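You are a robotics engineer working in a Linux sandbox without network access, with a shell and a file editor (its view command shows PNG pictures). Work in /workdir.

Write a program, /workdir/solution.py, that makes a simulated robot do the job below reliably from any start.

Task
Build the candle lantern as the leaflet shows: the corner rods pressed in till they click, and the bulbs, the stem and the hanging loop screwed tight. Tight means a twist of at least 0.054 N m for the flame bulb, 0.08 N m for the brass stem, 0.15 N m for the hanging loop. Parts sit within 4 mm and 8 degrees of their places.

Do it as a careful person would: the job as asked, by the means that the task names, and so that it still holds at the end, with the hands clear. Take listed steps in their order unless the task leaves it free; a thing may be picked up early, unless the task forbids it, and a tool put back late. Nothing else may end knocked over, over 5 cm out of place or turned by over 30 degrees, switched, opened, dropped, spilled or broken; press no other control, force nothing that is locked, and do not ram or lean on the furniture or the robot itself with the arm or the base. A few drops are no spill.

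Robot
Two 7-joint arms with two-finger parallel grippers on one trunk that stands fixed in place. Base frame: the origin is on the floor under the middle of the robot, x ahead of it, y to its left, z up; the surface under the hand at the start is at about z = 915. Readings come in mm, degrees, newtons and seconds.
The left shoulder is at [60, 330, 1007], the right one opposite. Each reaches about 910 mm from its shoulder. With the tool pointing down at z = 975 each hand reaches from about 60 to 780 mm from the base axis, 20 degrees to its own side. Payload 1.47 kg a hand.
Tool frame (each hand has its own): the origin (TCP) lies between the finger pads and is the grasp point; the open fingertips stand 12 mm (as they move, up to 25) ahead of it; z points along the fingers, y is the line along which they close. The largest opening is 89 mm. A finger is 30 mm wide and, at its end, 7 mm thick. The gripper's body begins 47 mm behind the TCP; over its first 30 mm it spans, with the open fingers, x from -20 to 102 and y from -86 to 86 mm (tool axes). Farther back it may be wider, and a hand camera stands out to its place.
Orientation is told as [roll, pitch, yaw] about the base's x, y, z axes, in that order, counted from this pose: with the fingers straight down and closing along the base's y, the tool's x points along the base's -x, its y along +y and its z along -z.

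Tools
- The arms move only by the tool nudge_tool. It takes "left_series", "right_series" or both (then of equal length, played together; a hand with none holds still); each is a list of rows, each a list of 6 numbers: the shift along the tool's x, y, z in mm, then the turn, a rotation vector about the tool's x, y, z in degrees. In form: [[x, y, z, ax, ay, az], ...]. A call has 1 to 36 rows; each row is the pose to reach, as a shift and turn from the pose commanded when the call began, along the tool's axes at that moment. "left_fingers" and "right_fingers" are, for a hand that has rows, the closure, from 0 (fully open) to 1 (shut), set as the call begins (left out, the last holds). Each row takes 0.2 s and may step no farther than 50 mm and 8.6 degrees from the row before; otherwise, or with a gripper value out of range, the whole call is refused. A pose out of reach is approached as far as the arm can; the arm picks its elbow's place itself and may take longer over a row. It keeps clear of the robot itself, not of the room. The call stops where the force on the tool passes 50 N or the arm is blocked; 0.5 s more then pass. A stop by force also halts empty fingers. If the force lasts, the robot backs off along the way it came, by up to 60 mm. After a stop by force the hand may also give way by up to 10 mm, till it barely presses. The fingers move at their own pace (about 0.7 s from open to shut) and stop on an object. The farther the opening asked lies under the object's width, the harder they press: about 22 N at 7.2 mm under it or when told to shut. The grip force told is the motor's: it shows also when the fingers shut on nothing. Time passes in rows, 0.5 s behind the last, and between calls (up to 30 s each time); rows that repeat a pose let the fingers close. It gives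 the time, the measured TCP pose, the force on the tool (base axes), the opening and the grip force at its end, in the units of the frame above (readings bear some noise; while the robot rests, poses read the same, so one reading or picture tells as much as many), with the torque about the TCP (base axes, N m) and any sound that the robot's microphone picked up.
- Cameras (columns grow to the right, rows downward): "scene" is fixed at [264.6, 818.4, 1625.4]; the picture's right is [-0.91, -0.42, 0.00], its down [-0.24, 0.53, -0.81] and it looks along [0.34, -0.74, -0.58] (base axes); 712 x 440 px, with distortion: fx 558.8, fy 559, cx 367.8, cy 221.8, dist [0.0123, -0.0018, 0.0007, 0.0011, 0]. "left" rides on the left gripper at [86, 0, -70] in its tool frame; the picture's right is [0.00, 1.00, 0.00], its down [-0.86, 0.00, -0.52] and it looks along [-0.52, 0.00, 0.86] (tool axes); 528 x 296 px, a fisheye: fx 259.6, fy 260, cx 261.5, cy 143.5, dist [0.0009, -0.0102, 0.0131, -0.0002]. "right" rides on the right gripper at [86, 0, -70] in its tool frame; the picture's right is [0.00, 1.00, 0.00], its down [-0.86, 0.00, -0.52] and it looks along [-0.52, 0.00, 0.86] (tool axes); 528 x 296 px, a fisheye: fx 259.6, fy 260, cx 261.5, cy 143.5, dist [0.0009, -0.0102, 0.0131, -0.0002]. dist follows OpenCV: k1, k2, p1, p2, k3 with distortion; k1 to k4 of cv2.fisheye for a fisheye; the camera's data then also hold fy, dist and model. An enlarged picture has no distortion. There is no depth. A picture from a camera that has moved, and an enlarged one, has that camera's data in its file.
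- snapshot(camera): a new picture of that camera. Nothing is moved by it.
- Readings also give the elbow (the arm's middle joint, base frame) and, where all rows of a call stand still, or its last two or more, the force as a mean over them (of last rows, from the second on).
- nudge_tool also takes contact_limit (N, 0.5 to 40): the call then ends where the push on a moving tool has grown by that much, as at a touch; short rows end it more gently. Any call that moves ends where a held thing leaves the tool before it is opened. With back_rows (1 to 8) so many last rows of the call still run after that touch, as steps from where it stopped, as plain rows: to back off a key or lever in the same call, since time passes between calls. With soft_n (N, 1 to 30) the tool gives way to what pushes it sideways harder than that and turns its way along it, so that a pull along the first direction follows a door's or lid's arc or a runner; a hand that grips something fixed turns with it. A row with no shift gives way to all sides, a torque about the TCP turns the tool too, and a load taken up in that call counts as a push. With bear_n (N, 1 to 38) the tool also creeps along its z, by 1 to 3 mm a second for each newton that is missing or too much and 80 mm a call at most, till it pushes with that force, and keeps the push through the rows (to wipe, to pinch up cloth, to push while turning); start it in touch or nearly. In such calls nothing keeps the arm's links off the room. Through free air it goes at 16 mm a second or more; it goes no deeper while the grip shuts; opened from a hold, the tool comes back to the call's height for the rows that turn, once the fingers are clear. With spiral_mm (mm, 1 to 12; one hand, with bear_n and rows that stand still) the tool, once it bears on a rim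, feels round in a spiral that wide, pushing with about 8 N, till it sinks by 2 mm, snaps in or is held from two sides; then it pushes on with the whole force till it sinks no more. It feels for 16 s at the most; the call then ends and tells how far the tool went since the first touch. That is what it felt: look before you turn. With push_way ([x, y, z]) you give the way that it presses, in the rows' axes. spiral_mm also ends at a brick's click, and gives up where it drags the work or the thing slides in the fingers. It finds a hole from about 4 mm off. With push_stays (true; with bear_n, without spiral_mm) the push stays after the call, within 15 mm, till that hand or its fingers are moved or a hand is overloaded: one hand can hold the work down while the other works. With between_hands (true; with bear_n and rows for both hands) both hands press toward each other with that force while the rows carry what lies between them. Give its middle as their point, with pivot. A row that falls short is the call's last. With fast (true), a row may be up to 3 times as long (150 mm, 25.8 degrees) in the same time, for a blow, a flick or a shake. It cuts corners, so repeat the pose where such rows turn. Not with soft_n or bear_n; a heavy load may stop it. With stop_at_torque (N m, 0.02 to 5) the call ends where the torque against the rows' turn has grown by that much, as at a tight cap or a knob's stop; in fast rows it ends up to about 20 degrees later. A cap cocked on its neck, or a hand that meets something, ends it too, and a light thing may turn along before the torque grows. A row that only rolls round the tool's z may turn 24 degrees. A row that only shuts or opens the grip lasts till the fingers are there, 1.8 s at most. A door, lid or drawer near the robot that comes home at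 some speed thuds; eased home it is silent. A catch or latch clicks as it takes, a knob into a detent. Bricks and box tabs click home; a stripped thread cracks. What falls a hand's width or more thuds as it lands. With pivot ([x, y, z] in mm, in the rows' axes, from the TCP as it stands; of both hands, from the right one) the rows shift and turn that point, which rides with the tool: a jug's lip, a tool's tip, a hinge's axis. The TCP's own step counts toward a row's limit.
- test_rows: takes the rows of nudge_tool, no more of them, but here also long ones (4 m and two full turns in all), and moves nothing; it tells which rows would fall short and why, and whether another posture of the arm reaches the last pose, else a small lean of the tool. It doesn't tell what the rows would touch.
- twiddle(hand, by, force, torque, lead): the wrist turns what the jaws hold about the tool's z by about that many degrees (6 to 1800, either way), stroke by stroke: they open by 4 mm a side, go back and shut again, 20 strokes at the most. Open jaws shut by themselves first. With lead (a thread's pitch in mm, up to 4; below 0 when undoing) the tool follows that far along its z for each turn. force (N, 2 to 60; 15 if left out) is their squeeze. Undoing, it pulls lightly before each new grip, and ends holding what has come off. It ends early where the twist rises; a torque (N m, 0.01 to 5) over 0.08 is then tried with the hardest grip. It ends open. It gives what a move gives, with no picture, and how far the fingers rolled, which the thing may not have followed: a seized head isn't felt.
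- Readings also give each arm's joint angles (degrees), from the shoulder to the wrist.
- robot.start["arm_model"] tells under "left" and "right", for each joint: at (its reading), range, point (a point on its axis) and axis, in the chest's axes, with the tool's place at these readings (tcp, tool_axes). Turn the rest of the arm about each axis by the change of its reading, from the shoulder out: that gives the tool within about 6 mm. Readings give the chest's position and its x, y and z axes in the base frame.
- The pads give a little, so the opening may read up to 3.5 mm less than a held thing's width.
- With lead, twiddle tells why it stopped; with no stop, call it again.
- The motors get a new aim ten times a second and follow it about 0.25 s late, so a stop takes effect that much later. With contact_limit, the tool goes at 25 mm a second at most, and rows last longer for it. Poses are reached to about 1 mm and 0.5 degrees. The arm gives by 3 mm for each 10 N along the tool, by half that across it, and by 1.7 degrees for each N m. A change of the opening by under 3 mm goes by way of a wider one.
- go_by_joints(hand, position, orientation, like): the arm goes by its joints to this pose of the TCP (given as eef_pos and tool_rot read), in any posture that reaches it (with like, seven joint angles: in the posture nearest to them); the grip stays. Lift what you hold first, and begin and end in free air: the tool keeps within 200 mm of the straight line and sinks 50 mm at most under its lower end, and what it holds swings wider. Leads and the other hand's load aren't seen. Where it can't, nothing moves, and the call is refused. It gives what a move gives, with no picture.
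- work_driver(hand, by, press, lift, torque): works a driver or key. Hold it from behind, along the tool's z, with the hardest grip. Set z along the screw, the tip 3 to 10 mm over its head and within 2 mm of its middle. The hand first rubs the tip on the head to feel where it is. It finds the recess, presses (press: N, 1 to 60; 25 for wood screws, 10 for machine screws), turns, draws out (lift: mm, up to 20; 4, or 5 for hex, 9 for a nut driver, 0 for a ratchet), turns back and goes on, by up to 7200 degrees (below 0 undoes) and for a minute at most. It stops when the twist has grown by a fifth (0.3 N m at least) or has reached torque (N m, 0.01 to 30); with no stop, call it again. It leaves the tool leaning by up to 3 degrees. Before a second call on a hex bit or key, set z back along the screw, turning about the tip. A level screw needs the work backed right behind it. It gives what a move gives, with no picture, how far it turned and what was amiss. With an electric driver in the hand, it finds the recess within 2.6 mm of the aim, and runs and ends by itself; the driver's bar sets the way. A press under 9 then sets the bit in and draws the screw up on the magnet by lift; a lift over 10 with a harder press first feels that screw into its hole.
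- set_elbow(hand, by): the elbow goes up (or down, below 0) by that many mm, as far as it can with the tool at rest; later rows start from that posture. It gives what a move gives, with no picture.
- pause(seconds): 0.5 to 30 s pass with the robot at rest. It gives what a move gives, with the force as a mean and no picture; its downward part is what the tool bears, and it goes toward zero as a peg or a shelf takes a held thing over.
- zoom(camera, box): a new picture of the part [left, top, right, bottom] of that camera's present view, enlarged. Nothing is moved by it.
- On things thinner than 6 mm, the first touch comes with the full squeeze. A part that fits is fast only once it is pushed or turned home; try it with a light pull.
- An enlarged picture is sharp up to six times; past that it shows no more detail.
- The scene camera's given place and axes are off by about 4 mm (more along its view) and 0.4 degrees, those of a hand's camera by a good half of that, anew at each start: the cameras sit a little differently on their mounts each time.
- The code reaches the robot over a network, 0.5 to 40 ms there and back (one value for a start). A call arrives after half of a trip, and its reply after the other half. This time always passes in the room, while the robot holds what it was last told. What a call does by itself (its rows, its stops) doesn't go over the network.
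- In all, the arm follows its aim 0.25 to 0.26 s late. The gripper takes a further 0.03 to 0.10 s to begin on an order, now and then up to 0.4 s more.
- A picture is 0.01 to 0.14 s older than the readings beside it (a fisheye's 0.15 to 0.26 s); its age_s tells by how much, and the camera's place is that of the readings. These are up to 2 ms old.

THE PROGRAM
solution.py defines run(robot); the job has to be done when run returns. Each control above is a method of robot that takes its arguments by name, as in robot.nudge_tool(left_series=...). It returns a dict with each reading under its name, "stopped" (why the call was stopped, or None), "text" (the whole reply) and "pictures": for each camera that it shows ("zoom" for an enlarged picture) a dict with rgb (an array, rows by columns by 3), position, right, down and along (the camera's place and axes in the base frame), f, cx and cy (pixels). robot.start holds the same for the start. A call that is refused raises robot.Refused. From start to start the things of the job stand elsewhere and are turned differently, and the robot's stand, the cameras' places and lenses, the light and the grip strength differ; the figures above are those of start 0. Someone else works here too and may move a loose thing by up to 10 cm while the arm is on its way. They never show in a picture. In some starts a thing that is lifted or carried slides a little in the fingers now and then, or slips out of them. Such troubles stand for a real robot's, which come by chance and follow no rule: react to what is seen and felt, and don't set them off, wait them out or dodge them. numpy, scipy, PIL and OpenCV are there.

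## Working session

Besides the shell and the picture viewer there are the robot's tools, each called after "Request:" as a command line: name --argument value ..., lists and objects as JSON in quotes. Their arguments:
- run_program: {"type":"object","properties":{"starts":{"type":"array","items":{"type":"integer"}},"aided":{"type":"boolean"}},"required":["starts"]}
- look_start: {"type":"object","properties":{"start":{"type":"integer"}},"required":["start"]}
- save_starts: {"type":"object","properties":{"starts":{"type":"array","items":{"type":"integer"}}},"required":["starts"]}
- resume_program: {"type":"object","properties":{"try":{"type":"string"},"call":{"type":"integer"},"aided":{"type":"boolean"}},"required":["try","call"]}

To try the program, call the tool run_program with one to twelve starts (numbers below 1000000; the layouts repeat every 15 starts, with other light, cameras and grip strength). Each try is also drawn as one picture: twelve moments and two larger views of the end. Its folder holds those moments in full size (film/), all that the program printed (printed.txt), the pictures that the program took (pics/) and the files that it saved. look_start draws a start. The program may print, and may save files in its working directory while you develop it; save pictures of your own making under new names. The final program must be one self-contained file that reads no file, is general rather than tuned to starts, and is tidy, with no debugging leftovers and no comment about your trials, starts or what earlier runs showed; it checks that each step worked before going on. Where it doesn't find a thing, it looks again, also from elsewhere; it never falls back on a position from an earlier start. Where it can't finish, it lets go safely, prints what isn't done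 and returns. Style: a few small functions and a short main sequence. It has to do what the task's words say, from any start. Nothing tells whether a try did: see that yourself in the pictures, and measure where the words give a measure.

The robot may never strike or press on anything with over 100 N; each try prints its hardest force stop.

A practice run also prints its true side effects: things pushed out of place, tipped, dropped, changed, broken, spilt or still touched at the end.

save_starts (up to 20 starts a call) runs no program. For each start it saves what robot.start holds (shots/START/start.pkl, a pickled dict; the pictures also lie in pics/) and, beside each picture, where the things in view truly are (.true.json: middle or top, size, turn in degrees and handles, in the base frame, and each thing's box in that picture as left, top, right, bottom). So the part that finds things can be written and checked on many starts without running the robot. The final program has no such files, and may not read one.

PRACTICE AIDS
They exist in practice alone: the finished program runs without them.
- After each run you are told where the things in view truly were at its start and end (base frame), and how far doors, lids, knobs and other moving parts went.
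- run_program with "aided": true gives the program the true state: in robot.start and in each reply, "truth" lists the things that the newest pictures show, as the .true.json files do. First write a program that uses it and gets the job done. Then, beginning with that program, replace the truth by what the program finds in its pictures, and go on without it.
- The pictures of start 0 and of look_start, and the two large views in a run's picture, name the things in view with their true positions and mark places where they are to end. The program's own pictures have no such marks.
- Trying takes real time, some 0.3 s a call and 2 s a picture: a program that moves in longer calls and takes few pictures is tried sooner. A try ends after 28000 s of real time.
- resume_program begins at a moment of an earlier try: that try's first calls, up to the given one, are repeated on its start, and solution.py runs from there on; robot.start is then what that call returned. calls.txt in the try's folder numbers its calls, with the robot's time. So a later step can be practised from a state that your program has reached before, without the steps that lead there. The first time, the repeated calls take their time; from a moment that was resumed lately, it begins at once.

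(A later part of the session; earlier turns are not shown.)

```bash
cd /workdir && cat src/d_room.py src/e_hand.py
```

```text
# ---------------------------------------------------------------- room for the hands

class Thing:
    """A shape at a pose. One with a host moves with it."""

    def __init__(self, shape, pose, host=None):
        self.shape, self.host, self.failed_grasps = shape, host, []
        self.pose = pose

    @property
    def pose(self):
        return self.host.pose @ self.seat if self.host else self.seat

    @pose.setter
    def pose(self, pose):
        self.seat = inv(self.host.pose) @ pose if self.host else pose

    def __iter__(self):
        return iter((self.shape, self.pose))

    @property
    def middle(self):
        return carry(self.pose, self.shape.middle)

    @property
    def lying(self):
        return lean(self.pose) > 30

    @property
    def root(self):
        return self.host.root if self.host else self


class Relief:
    """The heights of the things on the table, widened by each of the gaps."""
    CELL, CORNER, SIZE = 2.0, np.array([100.0, -700.0]), (480, 700)
    GAPS = (2, 4, 6, 9, 12, 16, 22, 30)

    def __init__(self, things):
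        heights = np.zeros(self.SIZE, np.float32)
        for shape, pose in things:
            points = carry(pose, shape.cloud)
            np.maximum.at(heights, self.cells(points), points[:, 2])
        self.layers = [cv2.dilate(heights, cv2.getStructuringElement(cv2.MORPH_ELLIPSE, (gap + 1 | 1,) * 2)) + gap for gap in self.GAPS]

    def cells(self, points):
        return tuple(np.clip(((points[:, :2] - self.CORNER) / self.CELL).astype(int), 0, np.subtract(self.SIZE, 1)).T)

    def top(self, point):
        return self.layers[0][self.cells(point[None])][0] - self.GAPS[0]

    def gap(self, points):
        """How far the points keep from all things."""
        cells, clear = self.cells(points), -1
        for gap, layer in zip(self.GAPS, self.layers):
            if (points[:, 2] < layer[cells]).any() or points[:, 2].min() < TABLE + 1:
                break
            clear = gap
        return clear

    def rise(self, points):
        """How far the points have to go up to keep the widest gap, and to pass over any small part that is not known."""
        return max((self.layers[-1][self.cells(points)] - points[:, 2]).max(), TABLE + 78 - points[:, 2].min(), 0)


def fingertip(opening):
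    """How far the fingertips stand ahead of the TCP."""
    return np.interp(opening, (0, 13, 31, 53, 89), (24, 25, 24.5, 22, 12))


@functools.cache
def gripper(opening):
    """The shape of the fingers at an opening, in the tool frame."""
    tip, pad = fingertip(opening), opening / 2
    elbow = [np.interp(opening, (0, 13, 31, 53, 89), values) for values in ((51, 58, 66, 74, 86), (-42, -43, -47, -55, -70))]
    finger = [block((-15.5, pad, tip - 41), (15.5, pad + 7, tip)), block((-8, pad, tip - 41), (8, pad + 13.5, tip - 10)),
              block((-14, pad, tip - 55), (14, pad + 16, tip - 36)), block((-14, elbow[0] - 25, elbow[1] - 25), (14, elbow[0], elbow[1] + 5)),
              *[wire((x, pad + 8, tip - 45), (x, elbow[0] - 8, elbow[1] - 3), 8, GREY) for x in (-7, 7)]]
    return Shape("fingers", [solid.at(spin(z=turn)) for turn in (0, 180) for solid in finger])


HAND_BODY = Shape("hand", [
    block((-25, -52, -80), (25, 52, -47)), block((-38, -52, -160), (38, 52, -75)), block((-58, -18, -122), (-30, 18, -80)),
    block((70, -17, -104), (114, 17, -60)), block((30, -17, -135), (80, 17, -85)), Solid(tube(46, -290, -160), GREY)])
BALL = unit(np.array(list(itertools.product((-1, -0.4, 0.4, 1), (-1, -0.4, 0.4, 1), (-1, -0.4, 0.3)))))


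def aimed(point, heading, tilt=0.0):
    """The tool pose at a point, with the camera toward the heading and the fingers tilted that way."""
    return frame(point, (0, 0, heading)) @ spin(x=180) @ spin(y=tilt)


class Arm:
    """Where an arm can go and what room it takes."""
    UPPER, FORE, WRIST, CRANK = 297.6, 351.2, 246.8, 76.0

    def __init__(self, shoulder):
        self.shoulder = np.array(shoulder, float)

    def wrist(self, pose):
        behind = pose[:3, 3] - self.WRIST * pose[:3, 2]
        home = self.shoulder - behind
        return behind + self.CRANK * unit(home - (home @ pose[:3, 2]) * pose[:3, 2])

    def slack(self, pose):
        """How much farther the arm could stretch."""
        return self.UPPER + self.FORE - norm(self.wrist(pose) - self.shoulder)

    def bearings(self, pose):
        """The tool's lean as a rotation vector, and the camera's heading: its azimuth plus the last joint's turn."""
        swing = Rotation.align_vectors(pose[:3, 2], -UP)[0]
        azimuth = bearing(pose[:3, 3] - self.WRIST * pose[:3, 2] - self.shoulder)
        return swing.as_rotvec(degrees=True), azimuth, wrap(bearing(swing.inv().apply(pose[:3, 0])) - azimuth)

    def links(self, pose):
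        """Points on the wrist and the forearm."""
        wrist = self.wrist(pose)
        span, along = min(norm(wrist - self.shoulder), self.UPPER + self.FORE), unit(wrist - self.shoulder)
        part = (span ** 2 + self.UPPER ** 2 - self.FORE ** 2) / (2 * span)
        elbow = self.shoulder + part * along + np.sqrt(max(self.UPPER ** 2 - part ** 2, 0)) * unit(UP - along[2] * along)
        centres = np.linspace(wrist, elbow, 9)
        return (centres[:, None] + 48 * BALL).reshape(-1, 3)

    def bulk(self, pose, opening):
        """Points on the fingers, the hand and the arm."""
        return np.concatenate([carry(pose, gripper(round(opening)).skin[::2]), carry(pose, HAND_BODY.skin), self.links(pose)])

    def leaned(self, pose, slack=12.0, pivot=None):
        """The pose, with the fingers leaned outward (about the TCP or a pivot) as far as the arm needs to reach it."""
        pivot = pose[:3, 3] if pivot is None else pivot
        axis = unit(np.cross(pivot - self.shoulder, UP))
        for angle in range(0, 70, 2):
            result = moved(pose, np.r_[0, 0, 0, angle * axis], pivot)
            if self.slack(result) >= slack:
                break
        return result

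    def between(self, start, end):
        """Poses along the straight way between two, turning the way that the last joint allows."""
        leans, azimuths, windings = zip(self.bearings(start), self.bearings(end))
        headings = np.add(azimuths, windings)
        turn = abs(headings[1] - headings[0]) + norm(leans[1] - leans[0])
        count = int(max(norm(end[:3, 3] - start[:3, 3]) / 20, turn / 4)) + 2
        return [frame(point, swing) @ aimed((0, 0, 0), heading) for point, swing, heading
                in zip(np.linspace(start[:3, 3], end[:3, 3], count), np.linspace(*leans, count), np.linspace(*headings, count))]

    def route(self, start, end, relief, bulk):
        """A way from one pose to another: up, across clear of all things, and down. `bulk` gives the points that move."""
        poses = self.between(start, end)
        heights = np.array([pose[2, 3] for pose in poses])
        for number, pose in enumerate(poses):
            while (rise := relief.rise(bulk(self.leaned(shift(z=heights[number] - pose[2, 3]) @ pose)))) > 1 and heights[number] < TABLE + 520:
                heights[number] += min(rise + 1, 25)
        heights = ndimage.maximum_filter1d(heights, 3)
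        heights = np.minimum(np.maximum.accumulate(heights), np.maximum.accumulate(heights[::-1])[::-1])
        way = [shift(z=height - pose[2, 3]) @ pose for height, pose in zip(heights, poses)]
        up, down = (np.linspace(a, b, int(abs(a[2, 3] - b[2, 3]) / 20) + 2)[1:-1] for a, b in ((start, way[0]), (way[-1], end)))
        return [self.leaned(pose, min(12.0, self.slack(start), self.slack(end))) for pose in (*up, *way, *down)] + [end]


def paced(start, poses, stride=45.0, turn=8.0):
    """Evenly spaced poses along a way, near enough to each other for the rows of a call."""
    poses = [start, *poses]
    steps = [twist(inv(a) @ b) for a, b in zip(poses, poses[1:])]
    marks = np.cumsum([0] + [max(norm(step[:3]) / stride, norm(step[3:]) / turn) + 1e-9 for step in steps])
    result = []
    for mark in np.linspace(0, marks[-1], int(marks[-1]) + 2)[1:]:
        number = min(np.searchsorted(marks, mark) - 1, len(steps) - 1)
        part = steps[number] * (mark - marks[number]) / (marks[number + 1] - marks[number])
        result.append(poses[number] @ frame(part[:3], part[3:]))
    return result


# ---------------------------------------------------------------- hands

class Trouble(Exception):
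    """A step did not work. `missing` is a thing that has to be looked for."""

    def __init__(self, text, missing=None):
        super().__init__(text)
        self.missing = missing


CAMERA = frame((86, 0, -70)) @ spin(y=-31.2) @ spin(z=90)
LENS_SIZE = np.array([528, 296])


class Hand(Arm):
    """An arm with its gripper and its camera. `load` is the thing it holds, with its pose in the tool frame, and `origin`
    that thing where it was taken. `mount` and `level` correct the camera's place and the arm's readings of height."""

    def __init__(self, bench, side):
        super().__init__(np.add(bench.reading["arm_model"][side]["point"][0], bench.reading["chest position"]))
        self.bench, self.side, self.mount, self.level = bench, side, np.eye(4), np.eye(4)
        self.aim, self.load, self.origin = self.pose, None, None
        given = bench.reading["pictures"][side]
        self.lens, self.lens_centre = given["f"], np.array([given["cx"], given["cy"]])

    def read(self, name):
        return np.array(self.bench.reading[f"{self.side}_{name}"], float)

    @property
    def pose(self):
        pose = frame(self.read("eef_pos"))
        pose[:3, :3] = Rotation.from_euler("xyz", self.read("tool_rot"), degrees=True).as_matrix() * (-1, 1, -1)
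        return self.level @ pose

    @property
    def opening(self):
        return float(self.read("opening"))

    def act(self, name, **arguments):
        """Uses one of the robot's own controls on this hand."""
        reply = self.bench.call(name, hand=self.side, **arguments)
        self.aim = self.pose
        return reply

    def follow(self, poses, opening=None, **options):
        """Plays the poses as rows; tells why the hand stopped, if it did."""
        if opening is not None:
            options[f"{self.side}_fingers"] = float(np.interp(opening, (0, 12.7, 31.2, 52.7, 89), (1, 0.85, 0.65, 0.4, 0)))
        for part in np.array_split(np.array(poses), (len(poses) + 35) // 36):
            rows = [twist(inv(self.aim) @ pose).tolist() for pose in part]
            reply = self.bench.call("nudge_tool", **{f"{self.side}_series": rows}, **options)
            miss, yielding = twist(inv(part[-1]) @ self.pose), "bear_n" in options
            stop = reply["stopped"] or ("it fell short" if norm(miss) > 8 and not yielding else None)
            self.aim = self.pose if stop or yielding else part[-1] @ frame(0.4 * miss[:3], 0.2 * miss[3:])
            if stop:
                break
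        return stop

    def slide(self, goal, stride=45.0, **options):
        return self.follow(paced(self.aim, [goal], stride), **options)

    def settle(self, goal, tries=3):
        for _ in range(tries):
            if norm((self.pose - goal)[:3, 3] * (1, 1, 0.4)) < 0.8 and norm(twist(inv(goal) @ self.pose)[3:]) < 0.6:
                break
            self.slide(goal, 20)

    def descend(self, goal, force=5.0, stride=5.0):
        """Moves gently toward a pose till it meets something; gives how far above the pose it ends."""
        self.slide(goal, stride, contact_limit=force)
        return self.pose[2, 3] - goal[2, 3]

    def press(self, force, rows, **options):
        """Pushes straight down with a force."""
        self.follow([self.aim] * rows, bear_n=force, push_way=(-self.aim[2, :3]).tolist(), **options)

    def lift(self, height, stride=20.0):
        self.slide(self.leaned(shift(z=height) @ self.aim, 4), stride)

    def grip(self, opening):
        self.follow([self.aim] * 2, opening)

    def travel(self, goal, opening=None):
        """Goes to a pose over all that stands on the table."""
        def bulk(pose):
            held = [carry(pose @ self.load.pose, self.load.shape.cloud)] if self.load else []
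            return np.concatenate([self.bulk(pose, max(self.opening, opening or 0)), *held])

        self.bench.clear_for(self)
        stop = self.follow(paced(self.aim, self.route(self.aim, goal, Relief(self.bench.things), bulk)) + [goal], opening)
        if abs(self.read("joint angles")[2]) > 20:
            self.act("set_elbow", by=200)
        if stop:
            raise Trouble(f"the {self.side} hand was stopped on its way: {stop}")

    def park(self):
        """Goes up and aside, out of the other hand's way."""
        side = np.sign(self.shoulder[1])
        goal = aimed(self.shoulder + (230, 150 * side, 250), 30 * side)
        if norm(goal[:3, 3] - self.pose[:3, 3]) > 20:
            self.bench.at_work = self
            self.travel(goal)

    def look(self, point, radius):
        """An enlarged picture of a ball round a point."""
        x, y, z = carry(inv(self.pose @ CAMERA), point)
        middle = self.lens_centre + self.lens * np.arctan2(np.hypot(x, y), z) * unit(np.array([x, y]))
        middle, half = np.clip(middle, 25, LENS_SIZE - 25), self.lens * np.arctan(radius / norm([x, y, z]))
        box = np.clip([middle - half, middle + half], 0, LENS_SIZE).astype(int)
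        data = self.bench.call("zoom", camera=self.side, box=box.ravel().tolist())["pictures"]["zoom"]
        picture = Picture(data, [(gripper(round(self.opening)), self.pose)])
        picture.hand, picture.pose = self, self.level @ picture.given @ self.mount
        return picture

    def view(self, point, radius, winding, tilt, distance, aside=0.0):
        """Brings the camera of the empty hand to a distance from a point, or as near as there is room, and takes a picture."""
        point, relief = np.array(point, float), Relief(self.bench.things)
        heading = bearing(point - self.shoulder) + winding
        for distance in range(distance, distance + 300, 20):
            camera = carry(aimed((0, 0, 0), heading, tilt) @ CAMERA, (aside, 0, distance))
            goal = self.leaned(aimed(point - camera, heading, tilt), pivot=point)
            if not relief.rise(self.bulk(goal, 89)):
                break
        self.travel(goal, 89)
        return self.look(point, radius)


class Bench:
    """The robot and what is known of the table: fixtures, loose parts and the lantern as far as it is built."""

    def __init__(self, robot):
        self.robot, self.reading, self.clicks = robot, dict(robot.start), 0
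        self.fixtures, self.loose, self.lantern = [], [], []
        self.hands, self.at_work = [Hand(self, "left"), Hand(self, "right")], None

    @property
    def things(self):
        return self.fixtures + self.loose + self.lantern

    def besides(self, *things):
        return [thing for thing in self.things if thing not in things]

    def stock(self, shape):
        return [thing for thing in self.loose if thing.shape is shape]

    def built(self, shape):
        return [thing for thing in self.lantern if thing.shape is shape]

    def nearest(self, point):
        return min(self.hands, key=lambda hand: norm(hand.shoulder - point))

    def call(self, name, **arguments):
        try:
            reply = getattr(self.robot, name)(**arguments)
        except self.robot.Refused as refusal:
            raise Trouble(f"the robot refused {name}: {refusal}") from refusal
        self.reading.update(reply)
        self.clicks += bool(re.search("heard:.*(snap|click)", reply["text"]))
        trace(self, name, arguments, reply)  #DBG
        return reply

    def clear_for(self, hand):
        """Makes the room over the table free for one hand."""
        if self.at_work is not hand:
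            self.hands[hand is self.hands[0]].park()
            self.at_work = hand
```

```bash
cd /workdir && cat src/f_find.py src/h_pick.py
```

```text
# ---------------------------------------------------------------- finding things

AREA = np.array([(270.0, 860.0), (-450.0, 600.0)])
SURVEY = {"left": ((410, 50, 125), (690, 50, 125), (690, 360, 125), (410, 360, 100), (410, 360, -100), (690, 360, -125)),
          "right": ((410, -260, -100), (690, -260, -125), (690, 50, -125), (410, 50, -125), (410, -260, 100), (690, -260, 125))}
SMALL_PARTS = [SPACER, *[SLEEVE] * 4, *[BULB] * 4, ROSETTE, LOOP]
LYING = {SLEEVE: 90, BULB: 96, SPACER: 90, LOOP: 97, ROD: 90, STEM: 90}


def survey(bench):
    """Pictures of the whole table, each place from several sides."""
    return [hand.view((x, y, TABLE + 10), 220, winding, 0, 440) for hand in bench.hands for x, y, winding in SURVEY[hand.side]]


def resting(shape, tilt):
    """The shape tipped by an angle, at rest on the plane z = 0 with its middle over the origin."""
    pose = spin(y=tilt) @ shift(z=-shape.middle[2])
    return shift(z=-carry(pose, shape.cloud)[:, 2].min()) @ pose if tilt else np.eye(4)


def stances(shape, tilt, step, within=180):
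    """The shape at rest in a tilt, turned about the vertical in steps that move its rim by about two of `step`."""
    period = min(360 if tilt else shape.period, 2 * within)
    count = max(1, int(period * np.radians(shape.radius) / (2.2 * step)))
    return [spin(z=period * (k / count - 0.5)) @ resting(shape, tilt) for k in range(count)]


def confirm(shape, pose, pictures, others, freedom=ON_TABLE):
    """The pose that the pictures agree on, and how well they show the shape there."""
    probes = carry(pose, shape.skin[::8])
    views = [picture for picture in pictures if picture.shows(probes, others).mean() > 0.5]
    if not views:
        return pose, 0.0
    pose = fit(shape, pose, views, freedom, others=others, spans=(6, 4, 2.5, 1.5))[0]
    shares = sorted(fit(shape, pose, [view], (2, 2, 0, 0, 0, 2), others=others, spans=(3, 2, 1.2))[1] for view in views)
    return pose, 0.5 * shares[-1] + 0.5 * sum(shares) / (len(shares) + 0.2)


def find_large(shape, pictures, others, area=AREA, step=6.0, within=180):
    """The one thing of a large shape, or None."""
    found = scan(shape, stances(shape, 0, step, within), pictures, area, step, others)
    found = [(score, *confirm(shape, pose, pictures, others)) for score, pose in found[:3] if score > 0.7 * found[0][0]]
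    score, pose, share = max(found, key=lambda item: item[0] + item[2], default=(0, None, 0))
    log("large", shape.name, round(score, 2), round(share, 2), pose)  #DBG
    return Thing(shape, pose) if score + share > 0.7 else None


def sightings(shape, tilt, pictures, others, area, count):
    """The best places for a shape at rest in one tilt, clear of the other things: (merit, thing)."""
    relief, result = Relief(others), []
    found = scan(shape, stances(shape, tilt, 2.5), pictures, area, 2.5, others)
    for score, pose in [item for item in found if relief.top(carry(item[1], shape.middle)) < TABLE + 12][:count]:
        pose, share = confirm(shape, pose, pictures, others, (10, 10, 4 * (tilt > 0), 0, 0, 10))
        result.append((score + share - 0.1 * (tilt > 0), Thing(shape, pose)))
    return result


def inspect(bench, thing, others):
    """Looks at a doubtful or lying thing from two sides and from close by; tells whether it is there."""
    shape, hand = thing.shape, bench.nearest(thing.middle)
    pictures = [hand.view(thing.middle, shape.radius + 25, winding, 0, 200) for winding in (55, -55)]
    floor = carry(thing.pose, shape.cloud)[:, 2].min() - TABLE
    guesses = [shift(z=height - floor) @ thing.pose for height in (range(0, 25, 4) if thing.lying else [0])]
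    freedom = (3, 3, 3, 2, 2, 3) if thing.lying else (3, 3, 1.5, 0, 0, 3)
    pose, share = max((fit(shape, pin_down(shape, guess, pictures[0], 14, others)[0], pictures, freedom, others=others) for guess in guesses),
                      key=lambda item: item[1])
    log("inspect", shape.name, pose, round(share, 2), show=(pictures[1], [(shape, pose)]))  #DBG
    thing.pose = pose
    return share > 0.55


def choose(seen, wanted, accept):
    """The best of the sightings that are accepted: no two in one place, and of each shape at most as many as `wanted` lists."""
    chosen, wanted = [], list(wanted)
    for merit, thing in sorted(seen, key=lambda item: -item[0]):
        if thing.shape in wanted and all(norm(thing.middle - other.middle) > 20 for other in chosen) and accept(merit, thing):
            wanted.remove(thing.shape)
            chosen.append(thing)
    return chosen


def find_small(bench, wanted, pictures, others, area=AREA):
    """Loose parts on the table, standing or lying."""
    seen = [item for shape in set(wanted) for item in sightings(shape, 0, pictures, others, area, wanted.count(shape) + 4)]
    sure = choose(seen, wanted, lambda merit, _: merit > 1.2)
    for shape in set(wanted) & set(LYING):
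        if missing := wanted.count(shape) - sum(thing.shape is shape for thing in sure):
            seen += sightings(shape, LYING[shape], pictures, others, area, missing + 5)
    log("small", [(thing.shape.name, round(merit, 2), *thing.middle[:2].round(), round(lean(thing.pose))) for merit, thing in sorted(seen, key=lambda item: -item[0]) if merit > 0.7][:14])  #DBG
    return choose(seen, wanted, lambda merit, thing: (merit > 1.2 and not thing.lying) or (merit > 0.7 and inspect(bench, thing, others)))


def search(bench, thing):
    """Finds a thing that is not where it was, first round that place and then on the whole table; tells whether it did."""
    def find(pictures, area):
        if thing.shape in (BASE, CROSS, TOP):
            return find_large(thing.shape, pictures, others, area)
        return next(iter(find_small(bench, [thing.shape], pictures, others, area)), None)

    place, others = np.r_[thing.middle[:2], TABLE + 10], [other for other in bench.besides(thing) if other.root is not thing]
    near = [bench.nearest(place).view(place, 140 + thing.shape.radius, winding, 0, 380) for winding in (110, 0, -110)]
    found = find(near, place[:2, None] + (-130, 130)) or find(survey(bench), AREA)
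    if found:
        alike = [found.pose @ spin(z=turn) for turn in range(0, 360, thing.shape.period or 360)]
        thing.pose = max(alike, key=lambda pose: pose[:3, 0] @ thing.pose[:3, 0])
    return bool(found)


def supply(bench, shape):
    """The loose parts of a shape; where none is known, the table is searched for one."""
    if not bench.stock(shape):
        bench.loose += find_small(bench, [shape], survey(bench), bench.things)
    if not bench.stock(shape):
        raise Trouble(f"no {shape.name} was found")
    return bench.stock(shape)


def calibrate(hand, thing):
    """Measures, on a large thing, how the hand's camera sits on its mount and how high the table reads."""
    pictures = [hand.view(thing.middle, thing.shape.radius + 10, winding, tilt, distance, aside) for winding, tilt, distance, aside
                in ((100, 0, 240, 0), (40, 25, 280, -70), (0, 10, 190, 0), (-50, -5, 290, 70), (-100, 15, 220, 0))]
    mount, pose, agreement = solve_mount(thing.shape, thing.pose, pictures)
    log("mount", hand.side, twist(mount), pose, round(agreement, 2))  #DBG
    if agreement > 0.5:
        hand.mount, hand.level = mount, shift(z=TABLE - pose[2, 3])
        hand.aim, thing.pose = hand.pose, frame((*pose[:2, 3], TABLE), (0, 0, bearing(pose[:3, 0])))
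    return agreement > 0.5


def find_large_things(bench, pictures):
    """Finds the leaflet, the racks and the large parts."""
    wide = [hand.view((830, 130, TABLE + 90), 420, winding, -15, 520) for hand, winding in zip(bench.hands[::-1], (-140, 140))]
    found = [find_large(LEAFLET, wide, [], ((680, 940), (-150, 450)), 8, 30)]
    for shape, within in ((BASE, 180), (FULL_RACK, 40), (CROSS, 180), (TOP, 180), (BULB_RACK, 40)):
        found.append(find_large(shape, pictures, [thing for thing in found if thing], within=within))
    if None in found[:5]:
        raise Trouble("the leaflet, the rod rack and the large parts were not all found")
    leaflet, base, rack, cross, top, bulb_rack = found
    fence = Thing(FENCE, shift(0, max(cross.middle[1], top.middle[1]) + 170, TABLE))
    bench.fixtures = [leaflet, fence, Thing(ROD_RACK, rack.pose), *[bulb_rack] * bool(bulb_rack)]
    bench.loose = [base, cross, top, *[Thing(shape, rack.pose @ hole) for shape, hole in zip([ROD] * 4 + [STEM], ROD_HOLES)]]


def take_stock(bench):
    """Finds everything on the table and calibrates both cameras."""
    pictures = survey(bench)
    find_large_things(bench, pictures)
    base, _, top = bench.loose[:3]
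    as_pictured = [Thing(*thing) for thing in bench.things]
    for hand in bench.hands[::-1]:
        if not (calibrate(hand, base) or any(search(bench, thing) and calibrate(hand, thing) for thing in (base, top, base))):
            raise Trouble(f"the {hand.side} camera could not be calibrated")
    for picture in pictures:
        picture.pose = picture.hand.level @ picture.given @ picture.hand.mount
    for thing in bench.besides(base, top)[2:]:
        thing.pose = confirm(thing.shape, thing.pose, pictures, bench.besides(thing), (4, 4, 0, 0, 0, 2))[0]
    bench.loose += find_small(bench, SMALL_PARTS, pictures, as_pictured)


# ---------------------------------------------------------------- taking and placing

@dataclass
class Grasp:
    """How a part is held: its width, the height on it where the pads close, how far the fingertips reach past that,
    the lowest height that they may reach, and the room to each side of the open fingers."""
    width: float
    waist: float
    depth: float
    floor: float = 2.0
    room: float = 8.0


GRASPS = {BASE: Grasp(12, 40, 14), SPACER: Grasp(29, 15, 10), CROSS: Grasp(26, 25, 7, 18, 4.5), SLEEVE: Grasp(22, 32, 12),
          BULB: Grasp(23.5, 26, 9), ROD: Grasp(12, 116, 16), STEM: Grasp(14, 132, 10), TOP: Grasp(28, 57, 4, 53),
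          ROSETTE: Grasp(35, 5, 4, 1.0), LOOP: Grasp(6, 33, 11, room=10)}
PECKS = [(0, 0), (2, 0), (-2, 0), (0, 2), (0, -2), (2.5, 2.5), (-2.5, -2.5), (2.5, -2.5), (-2.5, 2.5), (0, 0)]


def grasp_pose(thing, heading, tilt):
    """The tool pose that holds a thing; heading and tilt are counted in the thing's own frame."""
    grasp, tip = GRASPS[thing.shape], fingertip(GRASPS[thing.shape].width)
    pose = thing.pose @ aimed((0, 0, grasp.waist), heading, tilt)
    pose = pose @ shift(np.clip(24 * pose[2, 0], -8, 8), 0, grasp.depth - tip)
    lowest = carry(pose, [(-15.5, 0, tip), (15.5, 0, tip)])[:, 2].min()
    floor = carry(thing.pose, thing.shape.cloud)[:, 2].min() + (2 if thing.lying else grasp.floor)
    return shift(z=max(floor - lowest, 0)) @ pose


def ways_to_hold(thing):
    """The headings and tilts in which the fingers may close on a thing."""
    if not thing.lying:
        return itertools.product(range(0, 360, thing.shape.period or 15), (0, 6, -6, 12, -12, 20, -20, 28, -28, 36, -36, 45))
    upward = bearing(thing.pose[2, :2])
    return [(upward + turn, sign * tilt) for turn, sign in ((0, -1), (180, 1)) for tilt in (40, 50, 60, 75, 90)]


def ease(hand, pose, opening, lift, relief, own=None):
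    """How comfortably a hand works at a pose: mostly the gap that it keeps. Below zero it cannot.
    The fingertips may come close to what the `own` relief shows."""
    slack, (_, _, winding) = hand.slack(shift(z=lift) @ pose), hand.bearings(pose)
    if min(slack, hand.slack(pose)) < 6 or abs(winding) > 155 or pose[2, 2] > 0.05:
        return -1.0
    points = hand.bulk(pose, opening)
    ahead = carry(inv(pose), points)[:, 2] > fingertip(opening) - 30
    gap = min(relief.gap(points), 16) if own is None else min(relief.gap(points), own.gap(points[~ahead]) + 4, 16)
    return gap if gap < 0 else 2 + gap + min(slack, 40) / 20 - abs(winding) / 100


def best_seating(hand, shape, grip, seats, lift, reliefs):
    """The handiest tool pose that puts a held shape on one of the seats, in any turn that fits: (ease, pose, seat's number)."""
    goals = [(seat @ spin(z=turn) @ inv(grip), number) for number, seat in enumerate(seats) for turn in range(0, 360, shape.period or 15)]
    return max(((ease(hand, goal, GRASPS[shape].width + 10, lift, *reliefs), goal, number) for goal, number in goals), key=lambda item: item[0])


def plan(bench, things, seats, lift, host=None, obstacles=None):
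    """The best way to take one of the things to one of the seats: (merit, hand, thing, heading, tilt). Lying things go first."""
    options, placing = [(-1.0, None, None, 0, 0)], {}
    for thing in things:
        grasp, others = GRASPS[thing.shape], obstacles or bench.besides(thing)
        at_pick = Relief(others), Relief([thing])
        at_seat = Relief([other for other in others if other is not host]), Relief([host] if host else [])
        for hand, (heading, tilt) in itertools.product(bench.hands, ways_to_hold(thing)):
            pose, way = grasp_pose(thing, heading, tilt), (hand, tilt, thing.lying)
            taking = ease(hand, pose, grasp.width + 2 * grasp.room, 45, *at_pick)
            if taking > 0 and way not in placing:
                placing[way] = best_seating(hand, thing.shape, inv(pose) @ thing.pose, seats, lift, at_seat)[0]
            if taking > 0 and placing[way] > 0:
                merit = 40 - 100 / (2 + taking) - 60 / (2 + placing[way]) - abs(tilt) / 6 - 2 * bool(tilt) + 25 * thing.lying
                failures = sum(norm(twist(inv(pose) @ failed)[3:]) < 40 for failed in thing.failed_grasps)
                options.append((max(merit, 0.1) * 0.7 ** failures, hand, thing, heading, tilt))
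    return max(options, key=lambda option: option[0])


def locate(hand, thing, reach=12.0):
    """Measures a loose thing's pose anew from where the hand is."""
    others = [other for other in hand.bench.besides(thing) if norm(other.middle - thing.middle) < 250]
    picture = hand.look(thing.middle, thing.shape.radius + reach + 5)
    tipping = 1.5 if thing.shape in (ROD, STEM) else 0
    pose, _ = pin_down(thing.shape, thing.pose, picture, reach, others)
    pose, share = fit(thing.shape, pose, [picture], (3, 3, 0.7, tipping, tipping, 3), others=others)
    log("locate", thing.shape.name, pose, round(share, 2), pose[:2, 3] - thing.pose[:2, 3], show=(picture, [(thing.shape, pose)]))  #DBG
    if share < 0.45:
        raise Trouble(f"the {thing.shape.name} is not where it was", thing)
    thing.pose = pose


def close_on(hand, thing, goal):
    """Lowers the open fingers to the goal and shuts them; tells whether they hold the thing. For a flat one they feel for the table."""
    grasp = GRASPS[thing.shape]
    past = 6 if grasp.floor < 2 else 0
    above = hand.descend(shift(z=-past) @ goal, *((3, 3) if past else (5, 5))) - past
    log(" at grasp", round(above, 1), hand.read("ft_force"))  #DBG
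    if above > 4.5:
        return False
    hand.settle(shift(z=above + 2.5 if past else max(above - 0.5, 0)) @ goal, 2)
    hand.grip(max(grasp.width - 10, 0))
    return abs(hand.opening - grasp.width) < 4 and hand.read("grip_force") > 10


def take(bench, things, seats, lift, host=None):
    """Looks at one of the loose things from close by, grips it so that it can go to one of the seats, and lifts it. Gives the hand."""
    merit, hand, thing, heading, tilt = plan(bench, things, seats, lift, host)
    log("plan", things[0].shape.name, round(merit, 1), hand and hand.side, heading, tilt, thing and thing.pose)  #DBG
    if not hand:
        raise Trouble(f"no hand can take the {things[0].shape.name} to its place", things[0])
    grasp = GRASPS[thing.shape]
    opening, planned = grasp.width + 2 * grasp.room, grasp_pose(thing, heading, tilt)
    above = carry(thing.pose, thing.shape.cloud)[:, 2].max() - carry(planned, (0, 0, fingertip(opening)))[2] + 15.5 * abs(planned[2, 0]) + 6
    thing.failed_grasps.append(planned)
    hand.travel(hand.leaned(shift(z=above + 25) @ planned), max(opening, 60))
    locate(hand, thing)
    if not thing.shape.period:
        heading = bearing(thing.pose[:3, :3].T @ planned[:3, :3] @ spin(y=-tilt)[:3, 0])
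    goal = grasp_pose(thing, heading, tilt)
    hand.slide(hand.leaned(shift(z=above) @ goal, 4), opening=opening)
    hand.settle(shift(z=min(above, 45)) @ goal)
    if not close_on(hand, thing, goal):
        log("no grip", hand.opening, hand.read("grip_force"), hand.pose[:3, 3] - goal[:3, 3])  #DBG
        hand.grip(opening)
        raise Trouble(f"the fingers did not close on the {thing.shape.name}")
    grip = inv(hand.pose) @ thing.pose
    log("took", thing.shape.name, hand.side, round(tilt), "o", hand.opening, "g", hand.read("grip_force"), grip[:3, 3])  #DBG
    grip[1, 3] -= carry(grip, (0, 0, grasp.waist))[1]
    hand.load, hand.origin = Thing(thing.shape, grip), thing
    bench.loose.remove(thing)
    thing.failed_grasps.pop()
    hand.lift(45, 12)
    check_load(hand)
    return hand


def holds(hand):
    return hand.read("grip_force") > 5 and hand.opening > GRASPS[hand.load.shape].width - 5


def check_load(hand):
    if not holds(hand):
        raise Trouble(f"the {hand.load.shape.name} slipped out of the fingers")


def measure_load(hand, pictures):
    """Finds how the held thing sits in the fingers now: it may have slid or swung between the pads."""
    shape, axes = hand.load.shape, hand.pose[:3, :3]
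    held = hand.pose @ hand.load.pose
    waist = carry(held, (0, 0, GRASPS[shape].waist))
    pose = snap(shape, [held], pictures[0], axes.T[1:2], 3, 0.5)
    pose, share = fit(shape, pose, pictures, (1, 1, 0.7, 0.7, 1, 0.7), axes, waist)
    if share < 0.7:
        swung = [moved(pose, np.r_[0, 0, 0, angle * axes[:, 1]], waist) for angle in np.arange(-12, 12.1, 1.5)]
        slid = fit(shape, snap(shape, swung, pictures[0], axes.T[::2], 10, 1), pictures, (4, 1, 4, 0.7, 4, 0.7), axes, waist)
        log(" slid?", round(share, 2), round(slid[1], 2), np.r_[axes.T @ (carry(slid[0], (0, 0, GRASPS[shape].waist)) - waist), axes.T @ twist(slid[0] @ inv(held))[3:]])  #DBG
        pose, share = slid if slid[1] > share + 0.15 else (pose, share)
    log("load", shape.name, np.r_[axes.T @ (carry(pose, (0, 0, GRASPS[shape].waist)) - waist), axes.T @ twist(pose @ inv(held))[3:]], round(share, 2), show=(pictures[0], [(shape, pose)]))  #DBG
    hand.load.pose = inv(hand.pose) @ pose


def ensemble(host, things):
    """One shape for a host with the parts that sit on it."""
    parts = [solid.at(thing.seat) for thing in things if thing.host is host for solid in thing.shape.solids]
    return Shape(host.shape.name, host.shape.solids + parts, host.shape.period)


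def locate_host(hand, host, pictures):
    """Measures the pose of the lantern's base or cross anew. The cross can only turn on the base."""
    sight = ensemble(host, hand.bench.lantern)
    others = [thing for thing in hand.bench.lantern if host not in (thing, thing.host)]
    others += [(hand.load.shape, hand.pose @ hand.load.pose)] if hand.load else []
    pose, _ = pin_down(sight, host.pose, pictures[0], 7, others)
    pose, share = fit(sight, pose, pictures, (3, 3, 1.5, 0.3, 0.3, 2), others=others)
    log("host", sight.name, pose, round(share, 2), twist(inv(host.pose) @ pose), show=(pictures[0], [(sight, pose)], others))  #DBG
    if share < 0.4:
        raise Trouble(f"the {host.shape.name} is not where it was", host.root)
    host.root.pose = shift(*(pose - host.pose)[:3, 3]) @ host.root.pose
    host.pose = pose


def line_up(hand, host, seats, entry):
    """Carries the held thing over one of the seats on the host and looks at both. Gives the tool pose that seats it, and the seat."""
    bench, shape = hand.bench, hand.load.shape
    reliefs = Relief(bench.besides(host)), Relief([host])
    _, goal, number = best_seating(hand, shape, hand.load.pose, [host.pose @ seat for seat in seats], entry + 8, reliefs)
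    turned_seat = inv(host.pose) @ goal @ hand.load.pose
    hand.travel(hand.leaned(shift(z=entry + 22) @ goal, 4))
    check_load(hand)
    held = hand.pose @ hand.load.pose
    pictures = [hand.look(carry(held, shape.middle), shape.radius + 12), hand.look(carry(host.pose @ turned_seat, (0, 0, entry)), host.shape.radius * 0.85)]
    if shape in (ROD, STEM):
        pictures.append(hand.look(held[:3, 3], 40))
    measure_load(hand, pictures if shape in (ROD, STEM) else pictures[:1])
    locate_host(hand, host, pictures[1:] + pictures[:1])
    target = host.pose @ turned_seat
    if not shape.period:
        target = target @ spin(z=bearing((inv(target) @ hand.pose @ hand.load.pose)[:3, 0]))
    return target @ inv(hand.load.pose), seats[number]


def lower(hand, goal, entry, feel):
    """Lowers the held thing toward its seat and presses it home; gives how far short of the seat it stays.
    With `feel` it feels round for the way in where it lands on a rim."""
    def short():
        return hand.pose[2, 3] - goal[2, 3]

    hand.settle(shift(z=entry + 3) @ goal, 5)
    hand.descend(shift(z=-3) @ goal)
    log(" down", (hand.pose - goal)[:3, 3], hand.read("ft_force"))  #DBG
    while (before := short()) > 1.5 and holds(hand):
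        hand.press(12 if entry > 10 else 7, min(int(before / 3) + 5, 36), soft_n=2)
        log(" bear", (hand.pose - goal)[:3, 3], hand.read("ft_force"))  #DBG
        if feel and short() > max(before - 3, entry - 5):
            feel = hand.press(12, 3, spiral_mm=4)
            log(" spiral", (hand.pose - goal)[:3, 3], hand.read("ft_force"))  #DBG
        if short() > before - 1.5:
            break
    check_load(hand)
    return short()


def insert(hand, goal, entry):
    """Puts the held thing on its seat, trying a little to each side where it does not go in."""
    highest = 0.0
    for number, (x, y) in enumerate(PECKS):
        short = lower(hand, shift(*(x * goal[:2, 0] + y * goal[:2, 1])) @ goal, entry, feel=entry > 10 and not number)
        if short < min(3.0, entry / 2) or short < min(highest - 3, 5):
            return
        highest = max(highest, short)
        hand.slide(shift(z=entry + 3 - short) @ hand.aim, 12)
    raise Trouble(f"the {hand.load.shape.name} did not go into its place")


def let_go(hand):
    """Opens the fingers and draws the hand back."""
    width, hand.load = GRASPS[hand.load.shape].width, None
    hand.grip(width + 10)
    hand.lift(50)


def set_down(hand, pose):
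    """Puts the held thing on the table at a pose."""
    bench, thing = hand.bench, hand.origin
    _, goal, _ = best_seating(hand, thing.shape, hand.load.pose, [pose], 45, [Relief(bench.things)])
    hand.travel(hand.leaned(shift(z=40) @ goal, 4))
    check_load(hand)
    hand.settle(shift(z=33 if thing.shape in (ROD, STEM) else 15) @ goal)
    if hand.descend(shift(z=-6) @ goal, np.clip(4 - hand.read("ft_force")[2], 4, 20), 4) > 13:
        raise Trouble(f"the {thing.shape.name} met something where it was to be put down")
    log("set down", thing.shape.name, hand.pose @ hand.load.pose, hand.read("ft_force"))  #DBG
    thing.pose = goal @ hand.load.pose
    bench.loose.append(thing)
    let_go(hand)


def move(bench, thing, site):
    """Moves a loose thing to another place on the table."""
    hand = take(bench, [thing], [site], 45)
    set_down(hand, site)
    locate(hand, thing)
```

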